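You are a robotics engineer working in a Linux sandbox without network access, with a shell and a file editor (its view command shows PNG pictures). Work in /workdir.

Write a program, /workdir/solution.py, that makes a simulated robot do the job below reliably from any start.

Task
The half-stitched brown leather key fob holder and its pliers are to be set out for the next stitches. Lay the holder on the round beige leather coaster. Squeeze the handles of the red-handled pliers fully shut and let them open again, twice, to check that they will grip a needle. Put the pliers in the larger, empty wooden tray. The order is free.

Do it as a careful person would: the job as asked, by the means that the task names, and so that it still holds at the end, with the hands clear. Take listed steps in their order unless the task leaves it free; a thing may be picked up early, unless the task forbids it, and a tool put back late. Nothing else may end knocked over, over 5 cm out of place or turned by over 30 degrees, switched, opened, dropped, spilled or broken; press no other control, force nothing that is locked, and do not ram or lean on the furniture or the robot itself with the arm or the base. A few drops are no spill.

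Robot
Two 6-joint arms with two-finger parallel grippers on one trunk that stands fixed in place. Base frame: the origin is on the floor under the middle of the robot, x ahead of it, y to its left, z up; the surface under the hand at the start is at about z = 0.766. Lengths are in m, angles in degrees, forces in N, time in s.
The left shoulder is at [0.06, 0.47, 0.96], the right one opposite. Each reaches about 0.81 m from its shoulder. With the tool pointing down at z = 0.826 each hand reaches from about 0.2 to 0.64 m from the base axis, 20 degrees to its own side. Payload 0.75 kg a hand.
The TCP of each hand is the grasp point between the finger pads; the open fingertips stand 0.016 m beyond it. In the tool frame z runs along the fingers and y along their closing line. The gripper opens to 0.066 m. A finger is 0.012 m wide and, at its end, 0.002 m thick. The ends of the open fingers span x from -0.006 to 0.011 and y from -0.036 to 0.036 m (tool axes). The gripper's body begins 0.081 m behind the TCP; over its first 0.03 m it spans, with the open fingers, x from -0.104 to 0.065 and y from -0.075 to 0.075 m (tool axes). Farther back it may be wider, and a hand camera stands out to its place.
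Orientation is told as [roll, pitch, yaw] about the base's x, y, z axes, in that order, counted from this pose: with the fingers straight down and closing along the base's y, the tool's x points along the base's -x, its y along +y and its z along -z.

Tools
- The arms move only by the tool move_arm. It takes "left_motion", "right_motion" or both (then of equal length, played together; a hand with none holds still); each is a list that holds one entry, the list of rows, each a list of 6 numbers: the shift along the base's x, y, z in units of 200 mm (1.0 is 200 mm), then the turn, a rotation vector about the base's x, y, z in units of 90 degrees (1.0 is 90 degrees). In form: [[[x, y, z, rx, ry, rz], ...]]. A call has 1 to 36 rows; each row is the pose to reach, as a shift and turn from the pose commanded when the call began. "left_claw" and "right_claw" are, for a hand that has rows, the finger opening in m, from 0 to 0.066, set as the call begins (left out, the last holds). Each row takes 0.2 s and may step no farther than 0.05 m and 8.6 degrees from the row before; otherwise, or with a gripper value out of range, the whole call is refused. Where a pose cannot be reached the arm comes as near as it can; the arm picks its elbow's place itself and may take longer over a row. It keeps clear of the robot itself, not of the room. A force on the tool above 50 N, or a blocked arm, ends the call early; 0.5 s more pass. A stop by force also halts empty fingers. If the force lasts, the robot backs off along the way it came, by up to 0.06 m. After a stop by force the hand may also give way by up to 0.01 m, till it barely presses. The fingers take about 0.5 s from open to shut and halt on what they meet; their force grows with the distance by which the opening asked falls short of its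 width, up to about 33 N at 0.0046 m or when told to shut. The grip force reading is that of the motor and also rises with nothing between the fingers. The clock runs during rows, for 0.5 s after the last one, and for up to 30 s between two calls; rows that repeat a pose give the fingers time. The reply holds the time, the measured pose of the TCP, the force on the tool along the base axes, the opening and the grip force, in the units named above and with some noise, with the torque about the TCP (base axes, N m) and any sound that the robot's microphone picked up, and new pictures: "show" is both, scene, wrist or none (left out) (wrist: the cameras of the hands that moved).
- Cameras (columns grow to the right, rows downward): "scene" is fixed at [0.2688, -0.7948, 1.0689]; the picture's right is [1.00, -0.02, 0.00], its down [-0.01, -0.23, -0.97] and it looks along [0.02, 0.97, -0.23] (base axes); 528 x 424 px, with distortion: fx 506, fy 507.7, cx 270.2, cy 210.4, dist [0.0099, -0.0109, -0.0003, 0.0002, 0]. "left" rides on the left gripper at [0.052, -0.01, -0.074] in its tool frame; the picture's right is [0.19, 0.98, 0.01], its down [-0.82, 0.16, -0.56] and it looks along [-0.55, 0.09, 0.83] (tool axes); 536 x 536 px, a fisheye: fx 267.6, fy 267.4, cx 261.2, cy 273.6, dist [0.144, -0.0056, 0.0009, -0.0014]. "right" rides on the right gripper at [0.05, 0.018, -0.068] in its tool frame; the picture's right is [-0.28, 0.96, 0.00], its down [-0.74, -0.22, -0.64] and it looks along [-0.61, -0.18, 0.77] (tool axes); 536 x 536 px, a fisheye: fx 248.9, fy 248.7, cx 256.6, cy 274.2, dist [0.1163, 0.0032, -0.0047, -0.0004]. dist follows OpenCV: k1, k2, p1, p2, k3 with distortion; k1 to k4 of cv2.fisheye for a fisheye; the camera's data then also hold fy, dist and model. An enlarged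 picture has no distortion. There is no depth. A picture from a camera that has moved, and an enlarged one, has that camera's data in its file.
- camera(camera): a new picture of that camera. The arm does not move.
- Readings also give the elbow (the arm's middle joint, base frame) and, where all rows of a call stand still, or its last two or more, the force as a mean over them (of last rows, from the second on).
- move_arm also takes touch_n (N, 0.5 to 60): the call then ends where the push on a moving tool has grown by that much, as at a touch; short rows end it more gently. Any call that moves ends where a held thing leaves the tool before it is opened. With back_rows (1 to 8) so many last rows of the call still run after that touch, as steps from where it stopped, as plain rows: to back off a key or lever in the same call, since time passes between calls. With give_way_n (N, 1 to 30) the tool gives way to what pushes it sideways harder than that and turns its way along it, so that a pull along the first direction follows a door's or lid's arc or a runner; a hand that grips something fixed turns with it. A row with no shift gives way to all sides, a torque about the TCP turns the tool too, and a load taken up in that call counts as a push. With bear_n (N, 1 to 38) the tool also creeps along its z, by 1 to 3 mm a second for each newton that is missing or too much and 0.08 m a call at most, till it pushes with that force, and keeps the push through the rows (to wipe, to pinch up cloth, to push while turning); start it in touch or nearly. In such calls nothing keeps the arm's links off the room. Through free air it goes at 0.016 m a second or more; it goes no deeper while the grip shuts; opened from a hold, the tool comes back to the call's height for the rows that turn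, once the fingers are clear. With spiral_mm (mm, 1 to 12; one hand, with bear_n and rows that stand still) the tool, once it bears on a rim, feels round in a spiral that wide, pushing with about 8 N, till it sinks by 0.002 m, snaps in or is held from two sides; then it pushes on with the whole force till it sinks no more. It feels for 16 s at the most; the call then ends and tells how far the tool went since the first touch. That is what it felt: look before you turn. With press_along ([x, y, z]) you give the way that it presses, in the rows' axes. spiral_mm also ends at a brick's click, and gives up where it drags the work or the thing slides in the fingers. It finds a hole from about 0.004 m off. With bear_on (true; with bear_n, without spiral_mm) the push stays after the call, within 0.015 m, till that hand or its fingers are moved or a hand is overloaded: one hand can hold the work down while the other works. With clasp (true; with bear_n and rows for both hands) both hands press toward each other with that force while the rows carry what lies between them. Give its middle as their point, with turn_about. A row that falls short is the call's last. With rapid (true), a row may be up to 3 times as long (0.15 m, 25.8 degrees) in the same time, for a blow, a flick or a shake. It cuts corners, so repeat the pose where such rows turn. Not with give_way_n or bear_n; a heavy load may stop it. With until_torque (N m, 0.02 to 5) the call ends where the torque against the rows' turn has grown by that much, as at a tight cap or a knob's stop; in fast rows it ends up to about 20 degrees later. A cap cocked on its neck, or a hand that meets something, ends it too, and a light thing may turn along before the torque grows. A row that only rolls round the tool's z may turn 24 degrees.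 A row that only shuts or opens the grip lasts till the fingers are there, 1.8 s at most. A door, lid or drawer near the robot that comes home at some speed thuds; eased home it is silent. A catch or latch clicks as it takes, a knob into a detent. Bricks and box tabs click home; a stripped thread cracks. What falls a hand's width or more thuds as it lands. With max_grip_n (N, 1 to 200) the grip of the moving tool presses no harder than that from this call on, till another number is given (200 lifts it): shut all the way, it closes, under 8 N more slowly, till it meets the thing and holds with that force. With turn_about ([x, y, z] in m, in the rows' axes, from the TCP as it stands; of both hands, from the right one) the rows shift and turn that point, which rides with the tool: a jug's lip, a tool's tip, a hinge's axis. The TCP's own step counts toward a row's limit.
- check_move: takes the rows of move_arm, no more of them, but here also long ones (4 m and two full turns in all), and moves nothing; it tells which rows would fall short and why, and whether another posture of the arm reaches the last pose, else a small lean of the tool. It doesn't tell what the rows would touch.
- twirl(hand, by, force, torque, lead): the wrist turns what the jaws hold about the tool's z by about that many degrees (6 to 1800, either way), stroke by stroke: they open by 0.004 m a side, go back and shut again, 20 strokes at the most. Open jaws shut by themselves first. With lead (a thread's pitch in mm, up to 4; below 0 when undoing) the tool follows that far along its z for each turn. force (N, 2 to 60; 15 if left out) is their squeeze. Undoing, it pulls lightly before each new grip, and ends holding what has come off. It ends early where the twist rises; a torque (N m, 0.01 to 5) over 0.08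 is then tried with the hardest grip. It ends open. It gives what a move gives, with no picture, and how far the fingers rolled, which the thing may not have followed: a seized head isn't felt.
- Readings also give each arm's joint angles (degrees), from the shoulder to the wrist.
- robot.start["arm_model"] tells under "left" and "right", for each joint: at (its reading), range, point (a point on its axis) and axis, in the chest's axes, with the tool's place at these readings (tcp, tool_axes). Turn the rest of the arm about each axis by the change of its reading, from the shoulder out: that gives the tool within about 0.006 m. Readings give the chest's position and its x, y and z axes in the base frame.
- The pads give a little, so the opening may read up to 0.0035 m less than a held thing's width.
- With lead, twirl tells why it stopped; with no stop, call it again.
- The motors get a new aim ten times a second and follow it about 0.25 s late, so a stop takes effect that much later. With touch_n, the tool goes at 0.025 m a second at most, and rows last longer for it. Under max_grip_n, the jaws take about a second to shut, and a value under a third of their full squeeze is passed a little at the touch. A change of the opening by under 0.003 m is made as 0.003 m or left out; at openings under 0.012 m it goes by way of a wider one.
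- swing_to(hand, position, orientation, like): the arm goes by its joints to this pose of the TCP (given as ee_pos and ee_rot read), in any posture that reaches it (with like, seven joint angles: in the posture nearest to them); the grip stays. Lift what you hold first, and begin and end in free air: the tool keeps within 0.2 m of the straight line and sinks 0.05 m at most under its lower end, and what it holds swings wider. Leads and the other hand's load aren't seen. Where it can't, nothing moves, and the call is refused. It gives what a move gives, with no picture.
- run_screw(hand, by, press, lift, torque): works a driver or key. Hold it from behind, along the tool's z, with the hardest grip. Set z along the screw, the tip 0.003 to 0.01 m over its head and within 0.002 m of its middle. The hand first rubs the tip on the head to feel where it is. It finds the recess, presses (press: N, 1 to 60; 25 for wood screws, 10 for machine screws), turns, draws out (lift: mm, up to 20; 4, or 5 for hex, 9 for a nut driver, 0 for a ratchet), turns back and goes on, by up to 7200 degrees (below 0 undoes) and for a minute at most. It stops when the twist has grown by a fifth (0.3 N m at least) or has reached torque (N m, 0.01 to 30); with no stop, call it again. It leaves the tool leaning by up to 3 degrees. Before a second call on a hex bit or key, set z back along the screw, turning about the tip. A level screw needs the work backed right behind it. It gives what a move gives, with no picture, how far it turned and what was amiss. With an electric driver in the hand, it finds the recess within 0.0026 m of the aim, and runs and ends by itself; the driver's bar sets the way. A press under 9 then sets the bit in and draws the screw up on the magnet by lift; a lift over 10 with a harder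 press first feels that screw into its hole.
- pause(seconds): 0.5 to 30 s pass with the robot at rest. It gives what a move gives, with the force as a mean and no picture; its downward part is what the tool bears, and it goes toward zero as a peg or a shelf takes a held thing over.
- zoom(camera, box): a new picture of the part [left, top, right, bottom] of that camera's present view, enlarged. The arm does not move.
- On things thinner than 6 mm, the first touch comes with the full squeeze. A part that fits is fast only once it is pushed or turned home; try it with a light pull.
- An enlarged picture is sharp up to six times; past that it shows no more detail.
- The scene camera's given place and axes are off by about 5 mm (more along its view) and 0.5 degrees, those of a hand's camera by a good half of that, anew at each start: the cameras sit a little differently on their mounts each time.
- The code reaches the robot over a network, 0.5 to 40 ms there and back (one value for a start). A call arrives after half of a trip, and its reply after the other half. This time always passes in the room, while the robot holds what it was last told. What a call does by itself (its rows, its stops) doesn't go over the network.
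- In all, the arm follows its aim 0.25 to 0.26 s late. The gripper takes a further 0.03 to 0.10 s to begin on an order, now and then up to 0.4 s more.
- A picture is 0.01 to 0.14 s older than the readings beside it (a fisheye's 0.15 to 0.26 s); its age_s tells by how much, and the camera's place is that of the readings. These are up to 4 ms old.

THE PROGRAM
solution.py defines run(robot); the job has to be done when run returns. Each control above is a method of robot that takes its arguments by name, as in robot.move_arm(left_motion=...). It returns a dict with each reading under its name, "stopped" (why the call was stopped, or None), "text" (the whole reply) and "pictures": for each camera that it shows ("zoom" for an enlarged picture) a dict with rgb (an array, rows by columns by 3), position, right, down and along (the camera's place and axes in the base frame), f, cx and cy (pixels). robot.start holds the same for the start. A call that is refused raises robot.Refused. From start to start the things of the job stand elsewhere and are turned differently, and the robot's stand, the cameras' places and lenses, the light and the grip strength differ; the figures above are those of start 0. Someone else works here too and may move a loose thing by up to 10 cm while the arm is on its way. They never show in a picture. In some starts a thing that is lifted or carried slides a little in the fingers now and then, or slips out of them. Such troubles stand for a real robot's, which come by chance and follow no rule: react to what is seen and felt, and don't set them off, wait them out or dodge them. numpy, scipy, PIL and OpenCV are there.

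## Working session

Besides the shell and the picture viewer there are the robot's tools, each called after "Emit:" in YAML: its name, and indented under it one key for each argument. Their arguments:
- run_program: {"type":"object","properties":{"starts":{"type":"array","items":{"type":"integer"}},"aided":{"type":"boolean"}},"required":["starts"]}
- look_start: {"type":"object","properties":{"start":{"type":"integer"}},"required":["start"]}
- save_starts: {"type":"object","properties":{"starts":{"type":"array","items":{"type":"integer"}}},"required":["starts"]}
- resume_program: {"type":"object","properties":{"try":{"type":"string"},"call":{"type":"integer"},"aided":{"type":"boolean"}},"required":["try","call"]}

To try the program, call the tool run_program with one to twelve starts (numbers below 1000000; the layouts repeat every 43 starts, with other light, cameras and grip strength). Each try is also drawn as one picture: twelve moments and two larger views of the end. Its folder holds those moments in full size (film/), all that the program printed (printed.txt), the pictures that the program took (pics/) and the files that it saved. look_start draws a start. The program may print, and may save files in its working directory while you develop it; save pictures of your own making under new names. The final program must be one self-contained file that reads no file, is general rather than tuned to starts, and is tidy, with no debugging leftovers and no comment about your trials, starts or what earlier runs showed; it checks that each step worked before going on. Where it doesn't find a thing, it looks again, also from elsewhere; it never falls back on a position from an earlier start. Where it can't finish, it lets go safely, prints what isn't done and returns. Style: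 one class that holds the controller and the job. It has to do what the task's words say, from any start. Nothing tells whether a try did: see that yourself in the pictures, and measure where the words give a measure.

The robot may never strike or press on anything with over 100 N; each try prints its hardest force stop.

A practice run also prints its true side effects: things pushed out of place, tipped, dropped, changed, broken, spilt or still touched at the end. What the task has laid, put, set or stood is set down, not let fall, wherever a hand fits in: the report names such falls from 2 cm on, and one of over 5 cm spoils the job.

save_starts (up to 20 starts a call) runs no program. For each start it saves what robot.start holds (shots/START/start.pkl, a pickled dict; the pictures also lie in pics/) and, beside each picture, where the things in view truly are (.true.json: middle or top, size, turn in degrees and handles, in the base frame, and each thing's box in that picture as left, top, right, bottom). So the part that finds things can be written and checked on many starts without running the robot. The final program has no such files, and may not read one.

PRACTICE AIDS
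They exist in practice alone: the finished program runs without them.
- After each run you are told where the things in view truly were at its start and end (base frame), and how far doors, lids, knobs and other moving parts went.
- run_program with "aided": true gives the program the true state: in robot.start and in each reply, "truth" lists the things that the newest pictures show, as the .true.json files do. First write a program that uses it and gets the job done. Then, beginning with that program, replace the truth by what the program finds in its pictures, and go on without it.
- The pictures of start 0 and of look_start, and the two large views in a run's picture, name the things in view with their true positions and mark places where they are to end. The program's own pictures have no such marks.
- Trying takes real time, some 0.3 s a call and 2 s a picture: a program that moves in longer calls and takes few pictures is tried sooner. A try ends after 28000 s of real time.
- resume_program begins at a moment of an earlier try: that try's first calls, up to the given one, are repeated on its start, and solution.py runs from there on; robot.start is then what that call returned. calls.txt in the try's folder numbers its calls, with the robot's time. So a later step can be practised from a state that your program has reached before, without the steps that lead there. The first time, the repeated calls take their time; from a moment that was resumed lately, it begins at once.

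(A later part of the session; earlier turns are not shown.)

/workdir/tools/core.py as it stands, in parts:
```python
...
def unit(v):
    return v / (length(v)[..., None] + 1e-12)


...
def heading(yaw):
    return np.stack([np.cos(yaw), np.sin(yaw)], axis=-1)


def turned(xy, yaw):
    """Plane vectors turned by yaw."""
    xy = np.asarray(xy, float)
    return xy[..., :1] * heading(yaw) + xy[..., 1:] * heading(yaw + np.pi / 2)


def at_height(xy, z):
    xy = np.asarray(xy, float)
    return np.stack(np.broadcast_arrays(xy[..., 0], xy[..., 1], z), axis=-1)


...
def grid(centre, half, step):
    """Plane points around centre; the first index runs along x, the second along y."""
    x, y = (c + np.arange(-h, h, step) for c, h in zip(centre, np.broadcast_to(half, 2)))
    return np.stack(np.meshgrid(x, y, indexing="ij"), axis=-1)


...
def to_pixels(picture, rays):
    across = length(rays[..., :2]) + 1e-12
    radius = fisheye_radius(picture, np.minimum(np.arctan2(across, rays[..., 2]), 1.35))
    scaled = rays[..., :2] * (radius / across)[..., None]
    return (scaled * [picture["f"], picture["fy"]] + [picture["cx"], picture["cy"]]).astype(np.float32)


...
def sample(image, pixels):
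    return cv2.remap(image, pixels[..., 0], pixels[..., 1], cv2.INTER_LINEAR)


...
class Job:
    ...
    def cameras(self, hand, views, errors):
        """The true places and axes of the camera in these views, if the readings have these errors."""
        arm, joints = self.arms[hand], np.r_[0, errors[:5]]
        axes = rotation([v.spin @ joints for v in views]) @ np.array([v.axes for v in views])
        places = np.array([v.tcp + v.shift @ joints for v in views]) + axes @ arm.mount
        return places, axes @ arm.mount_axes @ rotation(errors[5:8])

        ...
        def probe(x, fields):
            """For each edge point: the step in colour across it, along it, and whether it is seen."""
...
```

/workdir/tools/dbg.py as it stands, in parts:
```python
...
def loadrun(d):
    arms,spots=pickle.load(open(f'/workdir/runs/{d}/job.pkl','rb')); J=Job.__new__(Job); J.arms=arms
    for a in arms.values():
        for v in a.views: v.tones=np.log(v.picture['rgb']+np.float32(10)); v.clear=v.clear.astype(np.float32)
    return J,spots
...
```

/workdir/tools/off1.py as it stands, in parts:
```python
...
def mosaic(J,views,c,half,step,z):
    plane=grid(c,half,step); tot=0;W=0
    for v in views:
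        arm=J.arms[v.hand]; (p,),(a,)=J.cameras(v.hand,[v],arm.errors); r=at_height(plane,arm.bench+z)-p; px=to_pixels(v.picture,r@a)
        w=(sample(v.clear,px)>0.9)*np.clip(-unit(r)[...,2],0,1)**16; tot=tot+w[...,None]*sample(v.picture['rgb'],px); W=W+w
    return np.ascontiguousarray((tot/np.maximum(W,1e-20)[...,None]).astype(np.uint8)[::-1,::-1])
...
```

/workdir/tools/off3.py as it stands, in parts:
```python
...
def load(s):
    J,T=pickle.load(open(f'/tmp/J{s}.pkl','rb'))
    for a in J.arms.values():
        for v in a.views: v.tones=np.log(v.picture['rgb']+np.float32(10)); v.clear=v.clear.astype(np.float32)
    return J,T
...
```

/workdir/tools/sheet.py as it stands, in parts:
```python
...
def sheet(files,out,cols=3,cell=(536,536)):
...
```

```bash
cd /workdir && cat > tools/held.py <<'EOF'
import sys,re,numpy as np
# compact: each grip, then relative true pose of the load vs the tip at each move
def nums(s): return np.array([float(x) for x in re.findall(r'-?\d+\.?\d*',s)])
for d in sys.argv[1:]:
    print('==',d); L=open(f'/workdir/runs/{d}/log.txt').read().split('\n'); cur=None; name=None; line=''
    for i,l in enumerate(L):
        if '] plan' in l: name=l.split()[3]; pl=l.split('] plan ')[1].split(']')[0]+']'
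        if 'TRUE' in l and 'needle' in l:
            m=re.search((r'needle' if name=='pliers' else 'leathe')+r' \[(.*?)\] y(\S+) t(\S+)',l)
            if m: cur=np.r_[nums(m[1]),float(m[2]),float(m[3])]
            if 'shut' in l: ref=cur[:3]-tip; 
        if re.search(r'grip \w+ 0.0 ->',l):
            tip=nums(l.split('tip')[1]); print(line); line=f"{l.split(']')[0]}] {pl} ->{l.split('->')[1].split('tip')[0]} z{tip[2]}:"; last=None
        if '  move' in l and 'TRUE held' in L[i-1]:
            p=nums(l.split('move')[1].split('err')[0])+nums(l.split('err')[1])[:3]; r=np.r_[cur[:3]-p-ref,cur[4]]
            if last is None or abs(r-last).max()>1.9: line+=f" {np.round(r).astype(int).tolist()}".replace(', ',','); last=r
            else: line+='.'
        if 'STOP' in l: line+=' '+l.split(']')[0]+'] STOP '+re.search(r'row \d+',l)[0]+'/'+l.split('F')[0].split()[-1]+(' slip' if 'left the tool' in l else l)
        if 'TROUBLE' in l and 'left the tool' not in l: line+=' !'+l[-45:]
    print(line)
EOF
python3 tools/held.py 007_start7 007_start3 007_start10 006_start0 006_start1 006_start2 006_start7; python3 - <<'EOF'
import pickle
P=pickle.load(open('/workdir/runs/007_start7/probe.pkl','rb'))
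print(P[15])
EOF
```

```text
== 007_start7

[44 t110] holder right [ 0. 30.  0.] -> 52.2 28.3  z3.6: [0,-1,0,1]............
[82 t159] holder right [ 0. 30.  0.] -> 52.5 28.1  z3.6: [0,0,1,1]........ [-1,-1,0,3]..
[120 t210] holder right [ 0. 30.  0.] -> 52.2 27.9  z5.1: [0,0,-1,1]........... !] TROUBLE the fingers came down on the pliers
[179 t301] pliers right [ 0. -5.  0.] -> 12.0 28.1  z5.3: [1,0,-2,4] [1,2,-1,3] [184 t308] STOP row 6/7 slip
== 007_start3

[43 t109] holder right [ 0. 45.  0.] -> 52.2 28.3  z4.5: [0,0,1,1]............
[79 t156] holder right [ 0. 45.  0.] -> 52.2 29.3  z4.1: [0,0,1,1].............
[118 t207] holder right [ 0. 45.  0.] -> 52.1 28.7  z5.1: [0,-1,1,0]... [1,0,0,2]......... [0,-1,0,0]
[157 t258] pliers right [ 0. 15.  0.] -> 11.5 28.5  z5.3: [0,-1,-1,1]................
[199 t315] pliers right [ 0. 10.  0.] -> 12.9 28.9  z1.0: [0,-1,1,0]............ [0,0,1,2]
== 007_start10

[41 t104] holder right [ 0. 35.  0.] -> 60.3 23.0  z2.7: [0,-1,0,0]....... [-1,-1,-1,2]....
[79 t153] holder right [ 0. 35.  0.] -> 60.3 23.5  z2.0: [81 t155] STOP row 6/6 slip
[95 t175] holder right [ 0. 35.  0.] -> 60.3 22.9  z2.9: [0,-1,-1,0]..........
[130 t223] pliers right [180.   0.   0.] -> 16.9 23.1  z0.5: [132 t225] STOP row 6/6 slip
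[147 t246] pliers right [180.   0.   0.] -> 17.8 23.4  z1.6: [-1,0,0,1]..........
== 006_start0

[48 t115] pliers right [ 0. 15.  0.] -> 38.7 33.4  z5.4:
[52 t119] pliers right [ 0. 15.  0.] -> 38.4 33.7  z5.4:
[69 t142] pliers right [ 0. 30.  0.] -> 13.1 33.0  z2.5: [-1,0,0,1] [-19,-2,0,1]... [-19,-2,-2,6].. [-17,-2,-2,6]...
[109 t222] holder left [-15.  45.  -3.] -> 54.1 9.8  z7.0: [111 t223] STOP row 3/6 slip [1,-3,-17,0] [12,-22,-37,0]
[129 t252] holder left [-6. 45. -3.] -> 54.1 9.2  z5.8: [0,1,0,0]...
[151 t282] holder left [ 0. 40.  0.] -> 53.8 32.8  z1.1: [-1,0,0,0]......
== 006_start1

[40 t101] pliers left [180.   0.   0.] -> 43.9 20.3  z2.4:
[44 t106] pliers left [180.   0.   0.] -> 43.9 18.9  z2.7:
[61 t130] pliers left [180.  30.   0.] -> 15.0 20.3  z3.9: [0,-1,0,2] [-6,-1,-2,1].. [-8,-7,-2,2] [-10,-5,-12,19] [-10,-5,-12,21] [-10,-7,-4,7] [-10,-7,0,2]
[91 t191] holder left [-18.  45.  -6.] -> 53.0 11.4  z18.3: [1,1,0,0] [-1,3,0,2].... [1,5,0,2]
[120 t237] holder left [ 0. 35.  0.] -> 60.5 20.0  z5.8: [0,0,0,2] [123 t242] STOP row 11/27 slip
[140 t266] holder left [ 0. 20.  0.] -> 60.4 20.5  z7.0: [1,-1,-1,2] [6,3,-2,2].. [6,3,-2,0]
== 006_start2

[46 t110] pliers left [0. 0. 0.] -> 39.1 28.2  z0.4:
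[50 t116] pliers left [0. 0. 0.] -> 39.1 27.6  z1.0:
[67 t141] pliers left [0. 0. 0.] -> 13.9 28.1  z1.3: [69 t142] STOP row 5/5 slip
[84 t166] pliers left [0. 0. 0.] -> 13.3 27.9  z2.5: [0,0,1,1] [31,22,0,1]...
[112 t221] pliers right [180.  10.   0.] -> 15.5 27.7  z2.6: [0,-1,-1,1] [18,-31,-2,3]...
[141 t280] holder left [-21.  45.  -6.] -> 54.9 10.5  z8.2: [0,0,1,2]....
[163 t314] holder left [0. 5. 0.] -> 53.9 27.9  z3.7: [0,0,0,1] [0,1,0,4]... [172 t332] STOP row 8/14 slip
== 006_start7

[125 t203] pliers right [180.  -5.   3.] -> 12.6 27.9  z1.4: [0,0,0,1] [-6,1,-1,2]...
[149 t244] holder right [ 0. 30.  0.] -> 52.2 28.2  z4.6: [151 t246] STOP row 5/5 slip
[165 t267] holder right [ 0. 30.  0.] -> 52.2 28.5  z3.4: [0,0,-1,0] [168 t272] STOP row 11/25 slip
[190 t317] holder left [180.   0.   0.] -> 53.1 27.9  z3.6: [192 t319] STOP row 5/5 slip
[205 t338] holder left [180.   5.   0.] -> 52.5 27.5  z2.7: [-1,0,0,1].. [0,-2,0,1].
('left', 0.007, 0.735, -90, 0, 0, {'stopped': None, 'text': "left hand would fall short: row 15, 16, 17, 18, 19, 20, 21, 22, 23, 24, 25, 26, 27, 28, 29, 30, 31, 32, 33, 34 (row 15: the arm would meet the robot's body; short by 0.005 m and 0.0 degrees; no clear posture reaches the last pose from here)", 'left hand would fall short': "row 15, 16, 17, 18, 19, 20, 21, 22, 23, 24, 25, 26, 27, 28, 29, 30, 31, 32, 33, 34 (row 15: the arm would meet the robot's body; short by 0.005 m and 0.0 degrees; no clear posture reaches the last pose from here)", 'truth': [{'name': 'leather key fob holder', 'centre': [0.512, 0.017, 0.757], 'size': [0.077, 0.057, 0.022], 'yaw': -141.0, 'tilt': 0, 'foot_top_z': [0.746, 0.768]}, {'name': 'leather coaster blank', 'centre': [0.286, 0.127, 0.747], 'size': [0.09, 0.09, 0.003], 'yaw': 77.0, 'tilt': 0, 'foot_top_z': [0.746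, 0.749]}, {'name': 'pliers handle', 'centre': [0.238, -0.016, 0.75], 'handles': [[0.247, 0.001, 0.75]], 'moves': 'turns', 'axis': [0.0, 0.0, -1.0], 'pivot': [0.22, -0.048, 0.75], 'now': 11.0, 'shut_open': [11.0, 0.0]}, {'name': 'needle-nose pliers', 'centre': [0.214, -0.023, 0.75], 'size': [0.114, 0.026, 0.009], 'yaw': -92.0, 'tilt': 0, 'foot_top_z': [0.746, 0.754]}, {'name': 'finished work tray', 'centre': [0.355, -0.173, 0.757], 'size': [0.188, 0.132, 0.024], 'yaw': -81.0, 'tilt': 0, 'foot_top_z': [0.746, 0.769]}, {'name': 'clamp screw', 'centre': [0.446, 0.294, 0.825], 'handles': [[0.446, 0.29, 0.825]], 'moves': 'turns', 'axis': [-0.11, 0.99, 0.0], 'pivot': [0.444, 0.31, 0.825], 'now': 0.0, 'shut_open': [0.0, 720.0]}, {'name': 'spare harness needle', 'centre': [0.37, 0.13, 0.746], 'size': [0.052, 0.001, 0.001], 'yaw': -49.0, 'tilt': 0, 'foot_top_z': [0.746, 0.747]}, {'name': 'opened needle packet', 'centre': [0.445, 0.221, 0.746], 'corners': [[0.483, 0.196, 0.746], [0.466, 0.261, 0.746], [0.406, 0.246, 0.746], [0.423, 0.18, 0.746]], 'top_z': 0.747, 'own_corners': [[0.406, 0.246, 0.746], [0.423, 0.18, 0.746], [0.483, 0.196, 0.746], [0.466, 0.261, 0.746]], 'lies_open': 1.0}, {'name': 'spare harness needle', 'centre': [0.409, 0.075, 0.746], 'size': [0.052, 0.001, 0.001], 'yaw': -88.0, 'tilt': 0, 'foot_top_z': [0.746, 0.747]}, {'name': 'bone folder', 'centre': [0.49, 0.153, 0.749], 'size': [0.141, 0.022, 0.005], 'yaw': -18.0, 'tilt': 0, 'foot_top_z': [0.745, 0.752]}, {'name': 'clamp jaw', 'centre': [0.438, 0.366, 0.827], 'moves': 'slides', 'axis': [0.11, -0.99, 0.0], 'now': 0.0, 'shut_open': [0.0, 0.008]}, {'name': 'car key fob unlock button', 'centre': [0.496, 0.012, 0.761], 'handles': [[0.496, 0.012, 0.762]], 'moves': 'slides', 'axis': [0.0, 0.0, -1.0], 'now': -0.0, 'shut_open':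 [0.0, 0.001]}, {'name': 'glue spatula', 'centre': [0.555, 0.247, 0.749], 'size': [0.135, 0.015, 0.006], 'yaw': -52.0, 'tilt': 0, 'foot_top_z': [0.746, 0.751]}, {'name': 'lid', 'centre': [0.668, 0.158, 0.851], 'size': [0.026, 0.026, 0.014], 'yaw': -66.0, 'tilt': 0, 'foot_top_z': [0.844, 0.858]}, {'name': 'thread tail', 'centre': [0.518, -0.02, 0.746], 'corners': [[0.531, 0.001, 0.748], [0.531, 0.004, 0.749], [0.494, -0.034, 0.746], [0.494, -0.034, 0.746]], 'top_z': 0.749}, {'name': 'thread burner button', 'centre': [0.482, -0.207, 0.762], 'handles': [[0.482, -0.207, 0.764]], 'moves': 'slides', 'axis': [0.0, 0.0, -1.0], 'now': -0.0, 'shut_open': [0.0, 0.002]}]})
```

```bash
cd /workdir && grep -n "def mosaic" -A14 tools/off*.py | head -30; cat tools/sheet.py; python3 - <<'EOF'
import pickle,re,numpy as np
P=pickle.load(open('/workdir/runs/007_start7/probe.pkl','rb'))
xs=np.r_[330,np.arange(310,145,-5)]
from collections import defaultdict
D=defaultdict(list)
for hand,y,z,yaw,pitch,roll,r in P:
    t=r['text']; m=re.search(r'short: row ([\d, ]+)\(row \d+: ([^;]*);',t)
    if m:
        rows=[int(x) for x in m[1].split(',')]; k=rows[-1]
        while k-1 in rows: k-=1
        o=f"{xs[k-1] if rows[-1]==34 else '-'}"+('' if 'body' in m[2] else '*')
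    else: o='ok' if 'short' not in t else '?'
    D[hand,y,z,pitch,roll].append(f"{o:>5}")
print(' '*28,-180, -135, -110, -90, -70, -45, 0, 45, 90)
for k,v in D.items(): print(f"{str(k):32}",*v)
EOF
```

```text
tools/off1.py:10:def mosaic(J,views,c,half,step,z):
tools/off1.py-11-    plane=grid(c,half,step); tot=0;W=0
tools/off1.py-12-    for v in views:
tools/off1.py-13-        arm=J.arms[v.hand]; (p,),(a,)=J.cameras(v.hand,[v],arm.errors); r=at_height(plane,arm.bench+z)-p; px=to_pixels(v.picture,r@a)
tools/off1.py-14-        w=(sample(v.clear,px)>0.9)*np.clip(-unit(r)[...,2],0,1)**16; tot=tot+w[...,None]*sample(v.picture['rgb'],px); W=W+w
tools/off1.py-15-    return np.ascontiguousarray((tot/np.maximum(W,1e-20)[...,None]).astype(np.uint8)[::-1,::-1])
tools/off1.py-16-if __name__=='__main__':
tools/off1.py-17-  ims=[]
tools/off1.py-18-  for s in sys.argv[1:]:
tools/off1.py-19-    L=pickle.load(open(f'runs/003_start{s}/log.pkl','rb')); T={t['name']:t for t in L[0][2]['truth']}
tools/off1.py-20-    J=Job(SimpleNamespace(start=L[0][2]))
tools/off1.py-21-    for h in SIDE:
tools/off1.py-22-        t0=time.time()
tools/off1.py-23-        V=[r for n,k,r in L if h in r.get('pictures',{}) and h+'_ee_pos' in r][:6]; arm=J.arms[h]
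tools/off1.py-24-        m=mount_from_fingers([v['pictures'][h] for v in V],arm.mount,arm.mount_axes); dm=m-arm.mount; arm.mount=m
import sys
from PIL import Image, ImageDraw
def sheet(files,out,cols=3,cell=(536,536)):
    rows=(len(files)+cols-1)//cols
    W=Image.new('RGB',(cell[0]*cols,cell[1]*rows))
    for i,f in enumerate(files):
        if isinstance(f,str): im=Image.open(f).convert('RGB'); lab='/'.join(f.split('/')[-3:])
        else: im=Image.fromarray(f[0]); lab=f[1]
        k=min(cell[0]/im.width,cell[1]/im.height)
        if abs(k-1)>0.02: im=im.resize((int(im.width*k),int(im.height*k)),Image.LANCZOS)
        ImageDraw.Draw(im).text((3,3),lab,fill='cyan')
        W.paste(im,(cell[0]*(i%cols),cell[1]*(i//cols)))
    W.save(out)
if __name__=='__main__':
    c=int(sys.argv[3]); sheet(sys.argv[4:],sys.argv[1],int(sys.argv[2]),(c,c))
                             -180 -135 -110 -90 -70 -45 0 45 90
('left', 0.007, 0.735, 0, 0)       200   235   245   245   245   230   230   235   250
('left', 0.007, 0.735, -20, 0)     310   295   260   245  235*   215   175   215   250
('left', 0.007, 0.735, 20, 0)      175   215   235   245   255   255   265   255   250
('left', 0.007, 0.735, 0, -8)      200   225   225   220   225   225   230   245   260
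('left', 0.007, 0.735, 0, 8)       200   245   260   260   255   245   230   225   225
('left', 0.007, 0.76, 0, 0)        200   230   235   230   235   230   195   230   230
('left', 0.007, 0.76, -20, 0)      225   250   245   230   225   215   175   215   230
('left', 0.007, 0.76, 20, 0)       180   215   225   230   245   245   255   245   230
('left', 0.007, 0.76, 0, -8)       200   225   225   220   225   220   195   240   240
('left', 0.007, 0.76, 0, 8)        200   240   245   240   245   235   195   220   220
('left', 0.007, 0.79, 0, 0)        190   220   225   220   220   215   185   215   225
('left', 0.007, 0.79, -20, 0)      210   235   235   225   215   205   175   205   225
('left', 0.007, 0.79, 20, 0)       180   210   220   225   230   230   200   230   225
('left', 0.007, 0.79, 0, -8)       195   215   215   215   215   210   185   225   230
('left', 0.007, 0.79, 0, 8)        195   225   235   230   230   225   185   210   215
('left', 0.15, 0.735, 0, 0)        200   235   245   245   245   230   230   235   250
('right', -0.01, 0.735, 0, 0)     310*   240   250   245   245   230   230   235   250
```

```bash
cd /workdir && awk '/^\[61 /,/^\[7[5-6] /' runs/006_start1/log.txt | grep -v cal | sed 's/leathe.*joint/j/' | cut -c1-170; echo; awk '/^\[125 /,/^\[136 /' runs/006_start7/log.txt | grep -v cal | sed 's/leathe.*joint/j/' | cut -c1-170
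```

```text
[61 t130] grip left 0.0 -> 15.0 20.3 tip [362.1 222.9   3.9]
[61 t130]   TRUE shut needle [379. 201. 860.] y143.0 t2 j 11.0
[63 t133]   TRUE held needle [380. 200. 908.] y143.0 t2 j 11.0
[63 t133]   move left [362.1 222.9  50.4] err [ 1.1 -0.3  1.8] [-0.1 -0.1  0.1] F [-0.7, -0.3, -13.0] open 15.0 str 314.0
[64 t139]   TRUE held needle [424. -61. 896.] y143.0 t1 j 11.0
[64 t139]   move left [412.9 -40.1  50.4] err [ 0.6  2.  -8.9] [ 0.5 -0.2  0.2] F [-12.4, 18.8, -2.4] open 15.0 str 531.1
[65 t140]   TRUE held needle [424. -61. 896.] y143.0 t1 j 11.0
[65 t140]   not confirmed tray xy [481.6 -92.6] yaw 115.0 size 1.122 lift 0.0 score 0.15/0.33 seen 0.32
[65 t140] MISS tray left 1 xy [467.  -20.5] yaw 16.5 size 0.829 lift 0.0 score 0.50/0.64 seen 0.55 [0.48, 0.46, 0.38]
[66 t144]   TRUE held needle [426. -64. 996.] y143.0 t2 j 11.0
[66 t144]   move left [413.5 -38.1 150. ] err [ 2.1 -2.9 -7.5] [0.8 0.5 0.2] F [-9.1, 14.2, -11.0] open 15.0 str 570.4
[67 t148]   TRUE held needle [ 467.  -80. 1023.] y142.0 t0 j 11.0
[67 t148]   move left [ 505.6 -120.1  150. ] err [-48.1  63.9  17.7] [-1.5 -1.  -0.1] F [-14.7, 18.4, -8.4] open 15.0 str 603.7
[68 t148]   TRUE held needle [ 467.  -80. 1023.] y142.0 t0 j 11.0
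[68 t148]   not confirmed tray xy [478.7 -93.3] yaw 117.2 size 1.087 lift 0.0 score 0.36/0.38 seen 0.66
[68 t148] see tray left 1 xy [503.1 -80.2] yaw 115.8 size 1.088 lift 0.0 score 0.86/0.86 seen 0.75 [0.7, 0.54, 0.52]
[69 t152]   TRUE held needle [ 455.  -52. 1019.] y134.0 t2 j 11.0
[69 t152]   move left [444.  -23.4 167.8] err [ 2.6 -0.1 -2.8] [-0.5  0.2  0.4] F [21.9, -28.4, 9.0] open 15.0 str 577.0
[70 t156]   TRUE held needle [449. -46. 896.] y135.0 t19 j 11.0
[70 t156]   move left [444.  -23.4  49.7] err [-2.   4.1  2.5] [-0.  -0.1 -0.3] F [4.5, -3.5, 5.8] open 14.8 str 533.1
[71 t156]   TRUE held needle [449. -46. 896.] y135.0 t19 j 11.0
[71 t156] same tray left 1 xy [504.7 -80. ] yaw 115.4 size 1.108 lift 0.0 score 0.38/0.72 seen 0.36 []
[72 t159]   TRUE held needle [477. -87. 891.] y135.0 t21 j 11.0
[72 t159]   move left [471.9 -59.7  50.2] err [-1.5 -0.  -3. ] [ 0.4 -0.   0.1] F [-20.8, 27.6, -4.5] open 14.8 str 581.3
[73 t160]   TRUE held needle [479. -89. 875.] y133.0 t7 j 11.0
[73 t160]   move left [471.9 -59.7  22. ] err [ 0.4 -0.8  1.3] [-0.2 -0.3  0.2] F [4.3, -6.9, 6.1] open 14.6 str 575.9
[74 t163]   TRUE held needle [481. -90. 867.] y134.0 t2 j 11.0
[74 t163]   move left [471.9 -59.7   4. ] err [ 1.8 -1.1  6.4] [-1.1 -0.6  0.1] F [-2.0, 0.1, 7.4] open 15.0 str 571.7
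[75 t164]   TRUE held needle [481. -90. 867.] y134.0 t2 j 11.0

[125 t203] grip right 0.0 -> 12.6 27.9 tip [228.9 -51.4   1.4]
[125 t203]   TRUE shut needle [218. -22. 750.] y-98.0 t1 j -0.0
[127 t205]   TRUE held needle [219. -19. 795.] y-98.0 t1 j -0.0
[127 t205]   move right [228.9 -51.4  44.2] err [0.8 3.1 2.2] [ 0.6 -0.1  0. ] F [0.2, -3.2, -9.9] open 12.6 str 478.7
[128 t211]   TRUE held needle [ 356. -219.  796.] y-81.0 t2 j -0.0
[128 t211]   move right [ 371.7 -249.9   44.2] err [1.1 1.  4. ] [ 0.7  0.5 -0.3] F [14.4, 10.9, -6.9] open 12.6 str 410.2
[129 t211]   TRUE held needle [ 356. -219.  796.] y-81.0 t2 j -0.0
[129 t211] same tray right 1 xy [ 362.1 -180. ] yaw 98.7 size 0.937 lift 0.0 score 0.33/0.76 seen 0.28 []
[130 t214]   TRUE held needle [ 348. -181.  792.] y-81.0 t3 j -0.0
[130 t214]   move right [ 366.3 -207.9   43.9] err [-1.2 -2.5  1. ] [0.1 0.1 0. ] F [-12.2, -12.9, 1.3] open 12.6 str 428.6
[131 t215]   TRUE held needle [ 348. -178.  764.] y-81.0 t3 j -0.0
[131 t215]   move right [ 366.3 -207.9   19.1] err [-0.9  0.2 -2. ] [-0.2  0.2  0. ] F [-10.1, -10.6, 4.8] open 12.6 str 429.5
[132 t217]   TRUE held needle [ 350. -177.  756.] y-81.0 t2 j -0.0
[132 t217]   move right [ 366.3 -207.9    1.1] err [1.3 0.3 5.5] [-0.  -0.5 -0.3] F [-2.2, -3.3, 15.6] open 12.6 str 428.7
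[133 t218]   TRUE held needle [ 351. -177.  756.] y-81.0 t2 j -0.0
[133 t218] touch 0.4
[134 t220] grip right 34.0 -> 33.6 0.1 tip [ 368.2 -206.7    7.2]
[135 t222]   move right [ 368.2 -206.7   50. ] err [ 1.9 -1.3  1.4] [ 0.  -0.2 -0.2] F [-2.2, -0.7, -10.0] open 33.6 str 432.0
[136 t223]   move right [ 370.1 -208.   110. ] err [ 1.2  0.4 -0.3] [-0.2 -0.1 -0.3] F [-0.2, -1.8, -10.8] open 33.6 str 444.2
```

```bash
cd /workdir && cat > tools/mos.py <<'EOF'
import sys; sys.path.insert(0,'/workdir/tools')
from dbg import *
ims=[]
for d in sys.argv[1:]:
    J,S=loadrun(d)
    first={}
    for sp in S:
        if sp['ok']: first.setdefault((sp['hand'],sp['name']),sp['thing'])
    h='left' if ('left','holder') in first else 'right'; a=J.arms[h]
    c=(first[h,'holder'].xy+first[h,'coaster'].xy)/2+[0,-0.04]
    im=mosaic(J,a.views[:6],c,0.21,0.0008,0.001); im=(255*(im/255.)**0.8).astype(np.uint8); ims.append((im,d))
sheet(ims,'/workdir/view/a.png',3,(525,525))
EOF
OMP_NUM_THREADS=1 python3 tools/mos.py 006_start0 006_start1 006_start2 006_start7 007_start3 007_start10
```

```text
(no output)
```

View /workdir/view/a.png

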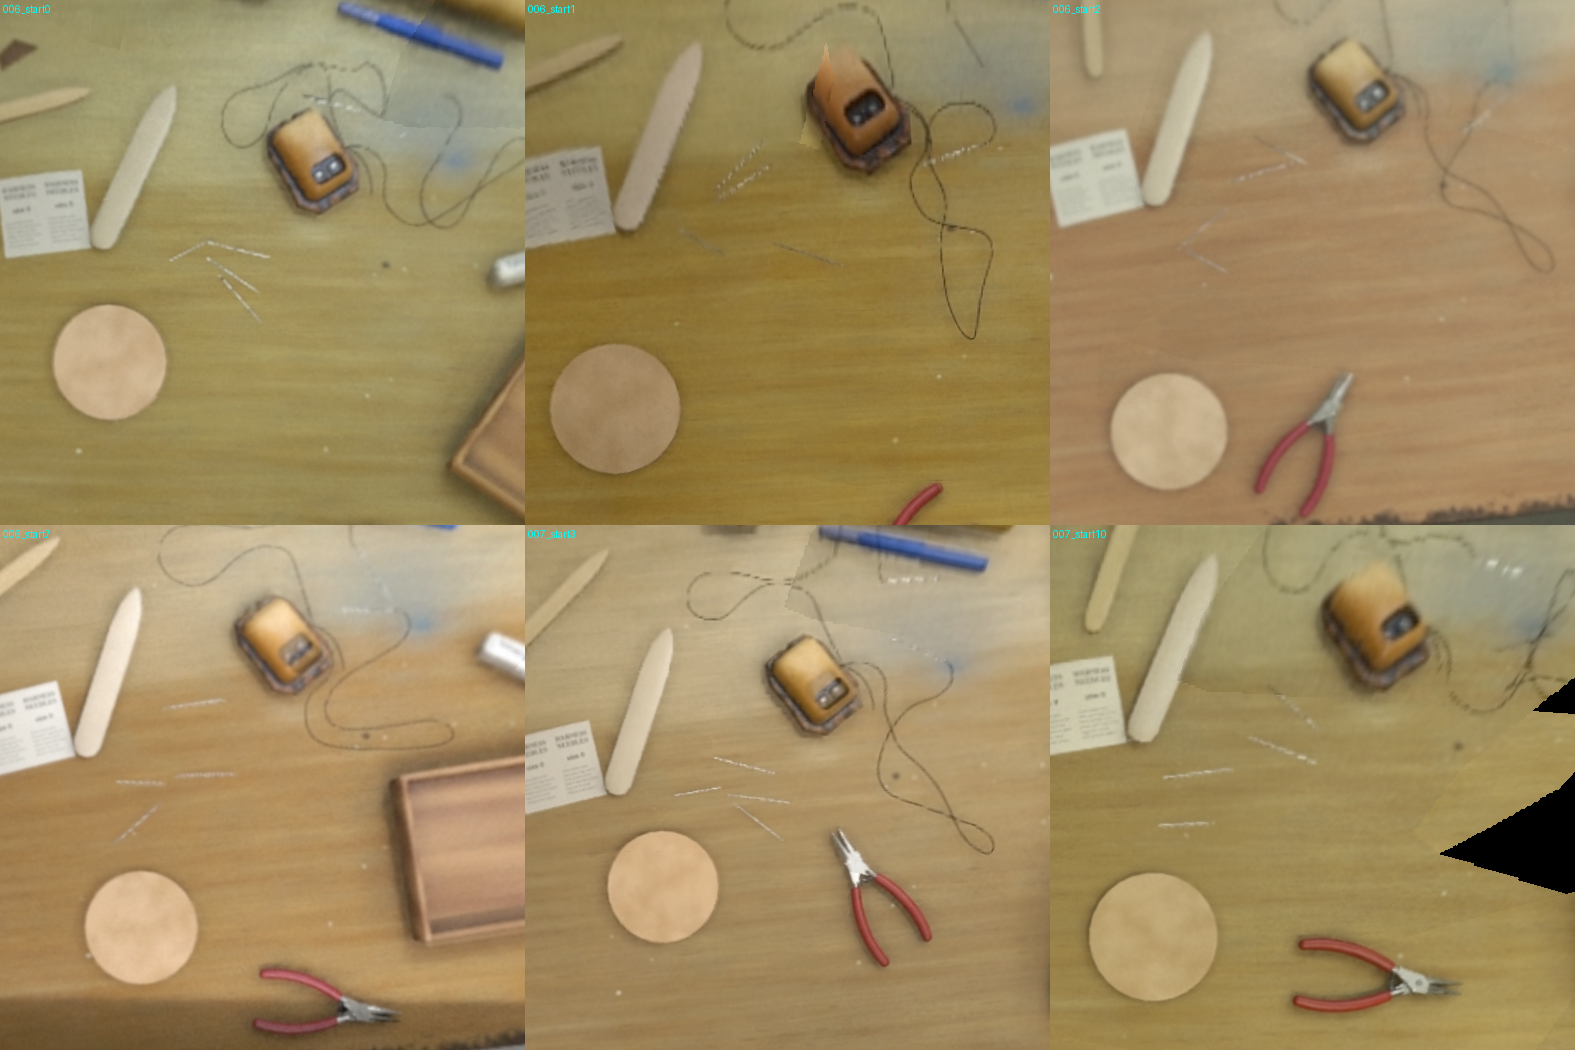

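```bash
cd /workdir && cat > tools/needles.py <<'EOF'
import sys,time; sys.path.insert(0,'/workdir/tools')
from dbg import *
from truth import things
def ridge_map(J,h,views,c,half,colour,step=0.001):
    arm=J.arms[h]; plane=grid(c,half,step); offs=grid((0,0),18.5,1)+0.5
    K=[]
    for a in np.arange(16)*np.pi/16:
        u,v=np.moveaxis(turned(offs,a),-1,0); g=np.exp(-(u/14)**4-(v/1.3)**2/2); k=g*(1-(v/1.3)**2); k-=g*k.sum()/g.sum(); K.append((k/np.abs(k).sum()).astype(np.float32))
    tot=0;W=0
    for v in views:
        (p,),(ax,)=J.cameras(h,[v],arm.errors); r=at_height(plane,arm.bench+0.0005)-p; px=to_pixels(v.picture,r@ax)
        im=sample(v.tones@np.float32(colour),px); seen=cv2.erode(sample(v.clear,px),np.ones((15,15),np.uint8))>0.9
        im=np.clip(im-cv2.medianBlur(im,5),-0.0,0.05) if MODE==1 else im
        if MODE==2:
            b=cv2.medianBlur(np.uint8(np.clip((im-2.3)*77,0,255)),13)/np.float32(77)+2.3; im=np.clip(im-b,-0.03,0.15)
        R=np.max([cv2.filter2D(im,-1,k) for k in K],axis=0)
        w=seen*np.clip(-unit(r)[...,2],0,1)**8; tot=tot+w*cv2.dilate(R,np.ones((3,3),np.uint8)); W=W+w
    return tot/np.maximum(W,1e-12)
if __name__=='__main__':
  ims=[]; MODE=int(sys.argv[1]); col=eval(sys.argv[2])
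  for d in sys.argv[3:]:
    d,h=d.split(':'); h={'l':'left','r':'right'}[h]
    J,S=loadrun(d); first={}
    for sp in S:
        if sp['ok']: first.setdefault(sp['name'],sp['thing'])
    c=(first['holder'].xy+first['coaster'].xy)/2+[0,-0.04]; t=time.time()
    R=ridge_map(J,h,J.arms[h].views[:6],c,0.2,col); m=np.median(R)
    print(d,h,round(time.time()-t,1),m)
    im=np.ascontiguousarray(cv2.applyColorMap(np.uint8(np.clip(R/m/8,0,1)*255),cv2.COLORMAP_TURBO)[::-1,::-1,::-1]); ims.append((im,d+h))
  sheet(ims,'/workdir/view/a.png',4,(400,400))
EOF
OMP_NUM_THREADS=1 python3 tools/needles.py 2 "(-0.5,0,1)" 006_start0:l 006_start1:l 006_start2:l 006_start7:l 006_start7:r 007_start3:r 007_start10:r 005_start11:l
```

```text
006_start0 left 0.7 5.3243876253075475e-09
006_start1 left 0.6 2.6791011076277016e-10
006_start2 left 0.6 2.6791011076277016e-10
006_start7 left 0.6 2.679101107627702e-10
006_start7 right 0.6 2.6791011076277016e-10
007_start3 right 0.6 2.6791011076277016e-10
007_start10 right 0.6 2.6791011076277016e-10
005_start11 left 0.6 2.9314802382484325e-05
```

View /workdir/view/a.png

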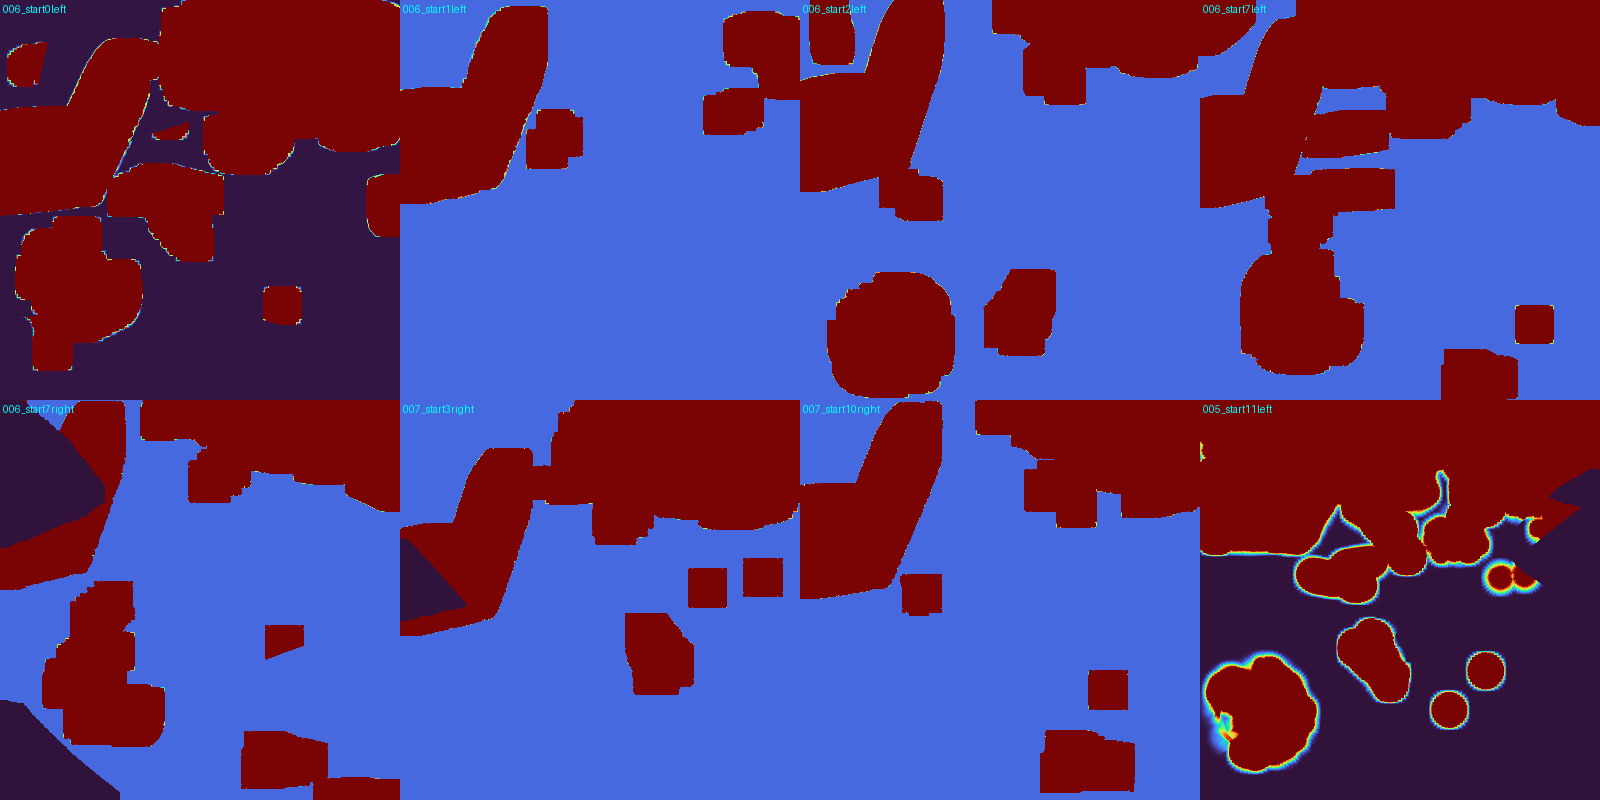

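```bash
cd /workdir && python3 - <<'EOF'
s=open('tools/needles.py').read()
s=s.replace("b=cv2.medianBlur(np.uint8(np.clip((im-2.3)*77,0,255)),13)/np.float32(77)+2.3; im=np.clip(im-b,-0.03,0.15)","im=cv2.GaussianBlur(im,(0,0),0.7); im=np.minimum(cv2.morphologyEx(im,cv2.MORPH_TOPHAT,np.ones((7,7))),0.12)")
open('tools/needles.py','w').write(s)
EOF
OMP_NUM_THREADS=1 python3 tools/needles.py 2 "(-0.3,0,1)" 006_start0:l 006_start1:l 006_start2:l 006_start7:l 006_start7:r 007_start3:r 007_start10:r 005_start11:l
```

```text
006_start0 left 0.6 0.004126426722582665
006_start1 left 0.6 0.005553652543621003
006_start2 left 0.6 0.00276277713557472
006_start7 left 0.6 0.004372862177020603
006_start7 right 0.6 0.002776854309361949
007_start3 right 0.6 0.002957276461824114
007_start10 right 0.6 0.003368734633426526
005_start11 left 0.6 0.0023740926523715044
```

View /workdir/view/a.png

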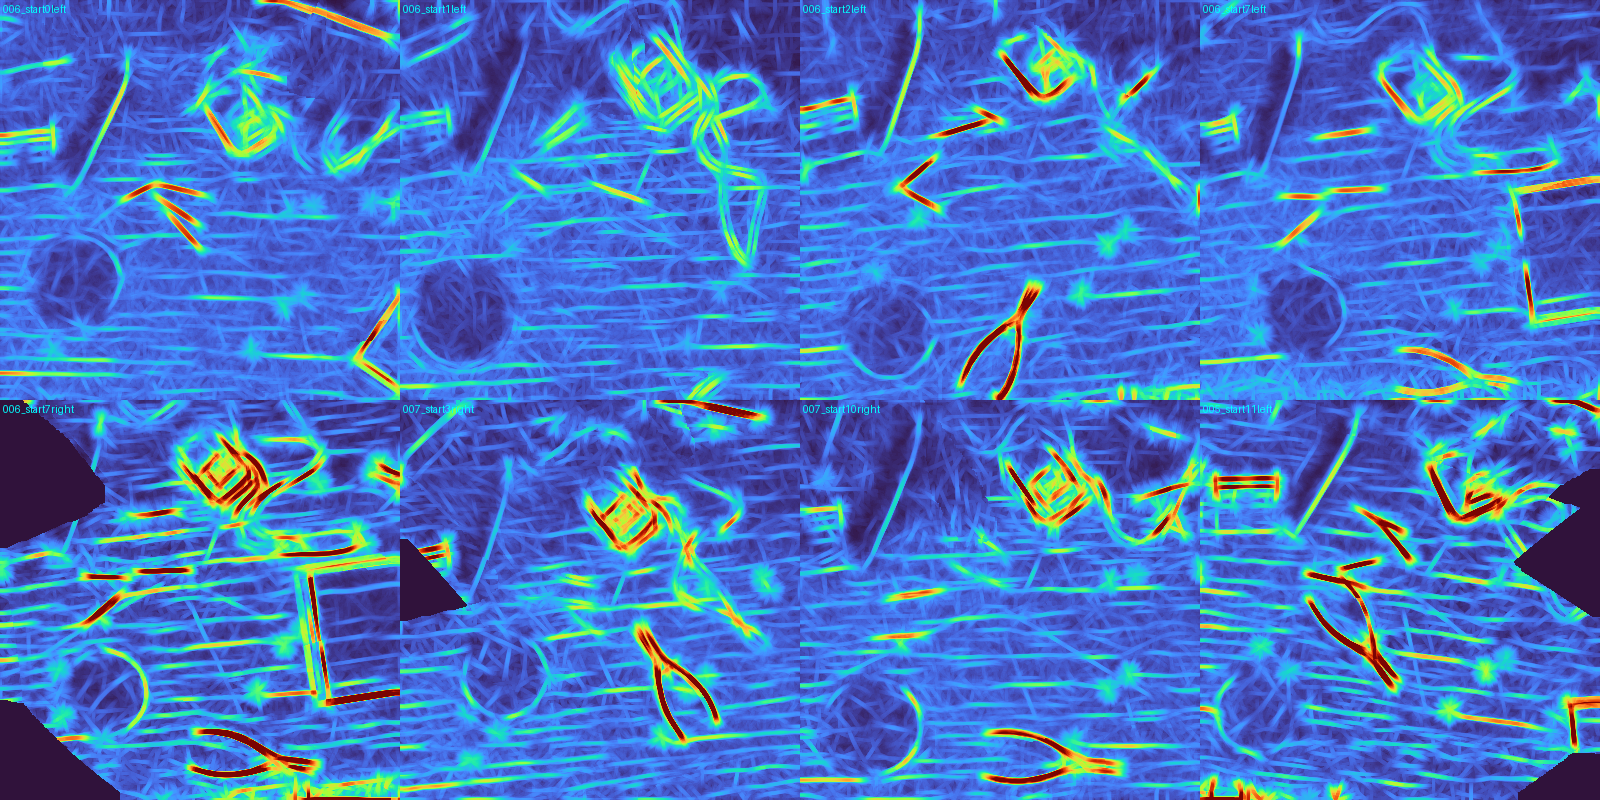

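```bash
cd /workdir && OMP_NUM_THREADS=1 python3 tools/needles.py 0 "(-0.5,-0.5,1)" 006_start0:l 006_start1:l 006_start2:l 006_start7:l 007_start3:l 007_start3:r 007_start10:r 005_start11:l
```

```text
006_start0 left 0.6 0.004755965138080609
006_start1 left 0.6 0.007273221643016617
006_start2 left 0.6 0.002943381557034614
006_start7 left 0.6 0.005077711540145464
007_start3 left 0.6 0.0035621880321926305
007_start3 right 0.6 0.0031130961877415832
007_start10 right 0.6 0.0039940689078805484
005_start11 left 0.6 0.002564827354971394
```

View /workdir/view/a.png

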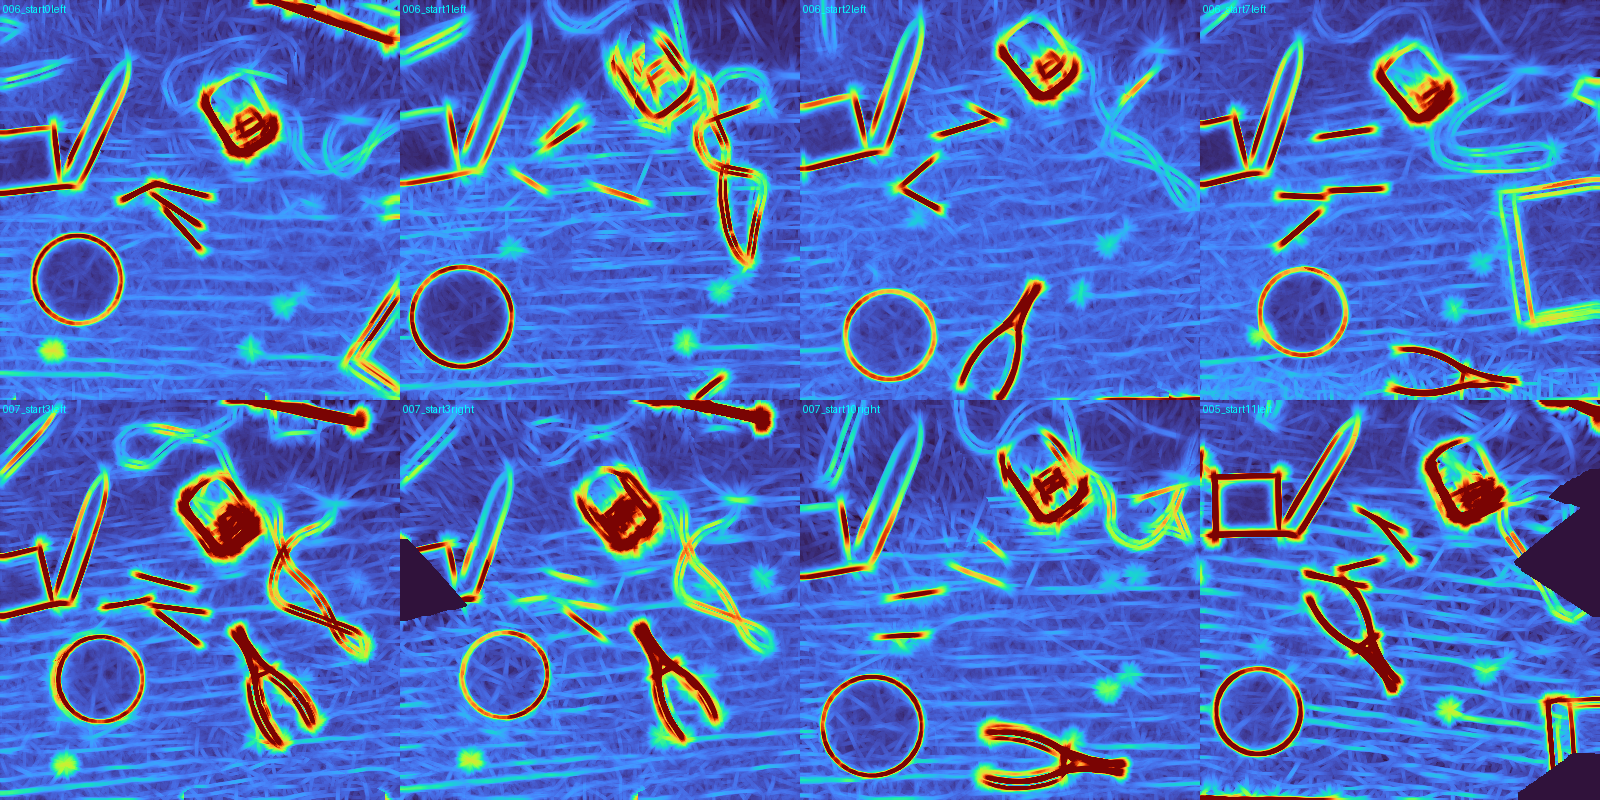

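```bash
cd /workdir && cat > tools/needles.py <<'EOF'
import sys,time; sys.path.insert(0,'/workdir/tools')
from dbg import *
def streaks(tones):
    dark=cv2.morphologyEx(cv2.GaussianBlur(tones@np.float32(DK),(0,0),0.8),cv2.MORPH_BLACKHAT,np.ones((7,7)))
    pale=tones@np.float32([-0.5,-0.5,1]); offs=grid((0,0),9.5,1)+0.5; best=0
    for a in np.arange(16)*np.pi/16:
        u,v=np.moveaxis(turned(offs,-a),-1,0); g=np.exp(-(u/7)**4-(v/1.3)**2/2); k=g*(np.average(v**2,weights=g)-v**2)
        R=cv2.filter2D(pale,-1,k/np.abs(k).sum()); s=np.rint(7*heading(a)).astype(int)
        best=np.maximum(best,np.minimum(np.roll(R,s,(0,1)),np.roll(R,-s,(0,1))))
    return np.dstack([cv2.dilate(best,np.ones((3,3))),cv2.blur(cv2.dilate(dark,np.ones((7,7))),(5,5))])
def ridge_map(J,h,views,c,half,step=0.001):
    arm=J.arms[h]; plane=grid(c,half,step); tot=0;W=0
    for v in views:
        (p,),(ax,)=J.cameras(h,[v],arm.errors); r=at_height(plane,arm.bench+0.0005)-p; px=to_pixels(v.picture,r@ax)
        seen=cv2.erode(sample(v.clear,px),np.ones((15,15),np.uint8))>0.9
        w=(seen*np.clip(-unit(r)[...,2],0,1)**16)[...,None]; tot=tot+w*streaks(sample(v.tones,px)); W=W+w
    return tot/np.maximum(W,1e-20)
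if __name__=='__main__':
  ims=[]; DK=eval(sys.argv[1]); keep={}
  for d in sys.argv[2:]:
    d,h=d.split(':'); h={'l':'left','r':'right'}[h]
    J,S=loadrun(d); first={}
    for sp in S:
        if sp['ok']: first.setdefault(sp['name'],sp['thing'])
    c=(first['holder'].xy+first['coaster'].xy)/2+[0,-0.04]; t=time.time()
    R=ridge_map(J,h,J.arms[h].views[:6],c,0.2); m=np.median(R,axis=(0,1)); P,D=R[...,0],R[...,1]
    print(d,h,round(time.time()-t,1),m)
    im=cv2.applyColorMap(np.uint8(np.clip((D-m[1])/(P+1e-6)/16,0,1)*255),cv2.COLORMAP_TURBO)*np.clip((P/m[0]-2.5)/2,0,1)[...,None]
    ims.append((np.ascontiguousarray(im.astype(np.uint8)[::-1,::-1,::-1]),d+h))
  sheet(ims,'/workdir/view/a.png',4,(400,400))
EOF
OMP_NUM_THREADS=1 python3 tools/needles.py "(0,0.5,0.5)" 006_start0:l 006_start1:l 006_start2:l 006_start7:l 007_start3:l 007_start3:r 007_start10:r 005_start11:l
```

```text
006_start0 left 0.8 [0.   0.03]
006_start1 left 0.7 [0.01 0.04]
006_start2 left 0.7 [0.   0.02]
006_start7 left 0.7 [0.   0.03]
007_start3 left 0.7 [0.   0.03]
007_start3 right 0.7 [0.   0.03]
007_start10 right 0.7 [0.   0.03]
005_start11 left 0.7 [0.   0.02]
```

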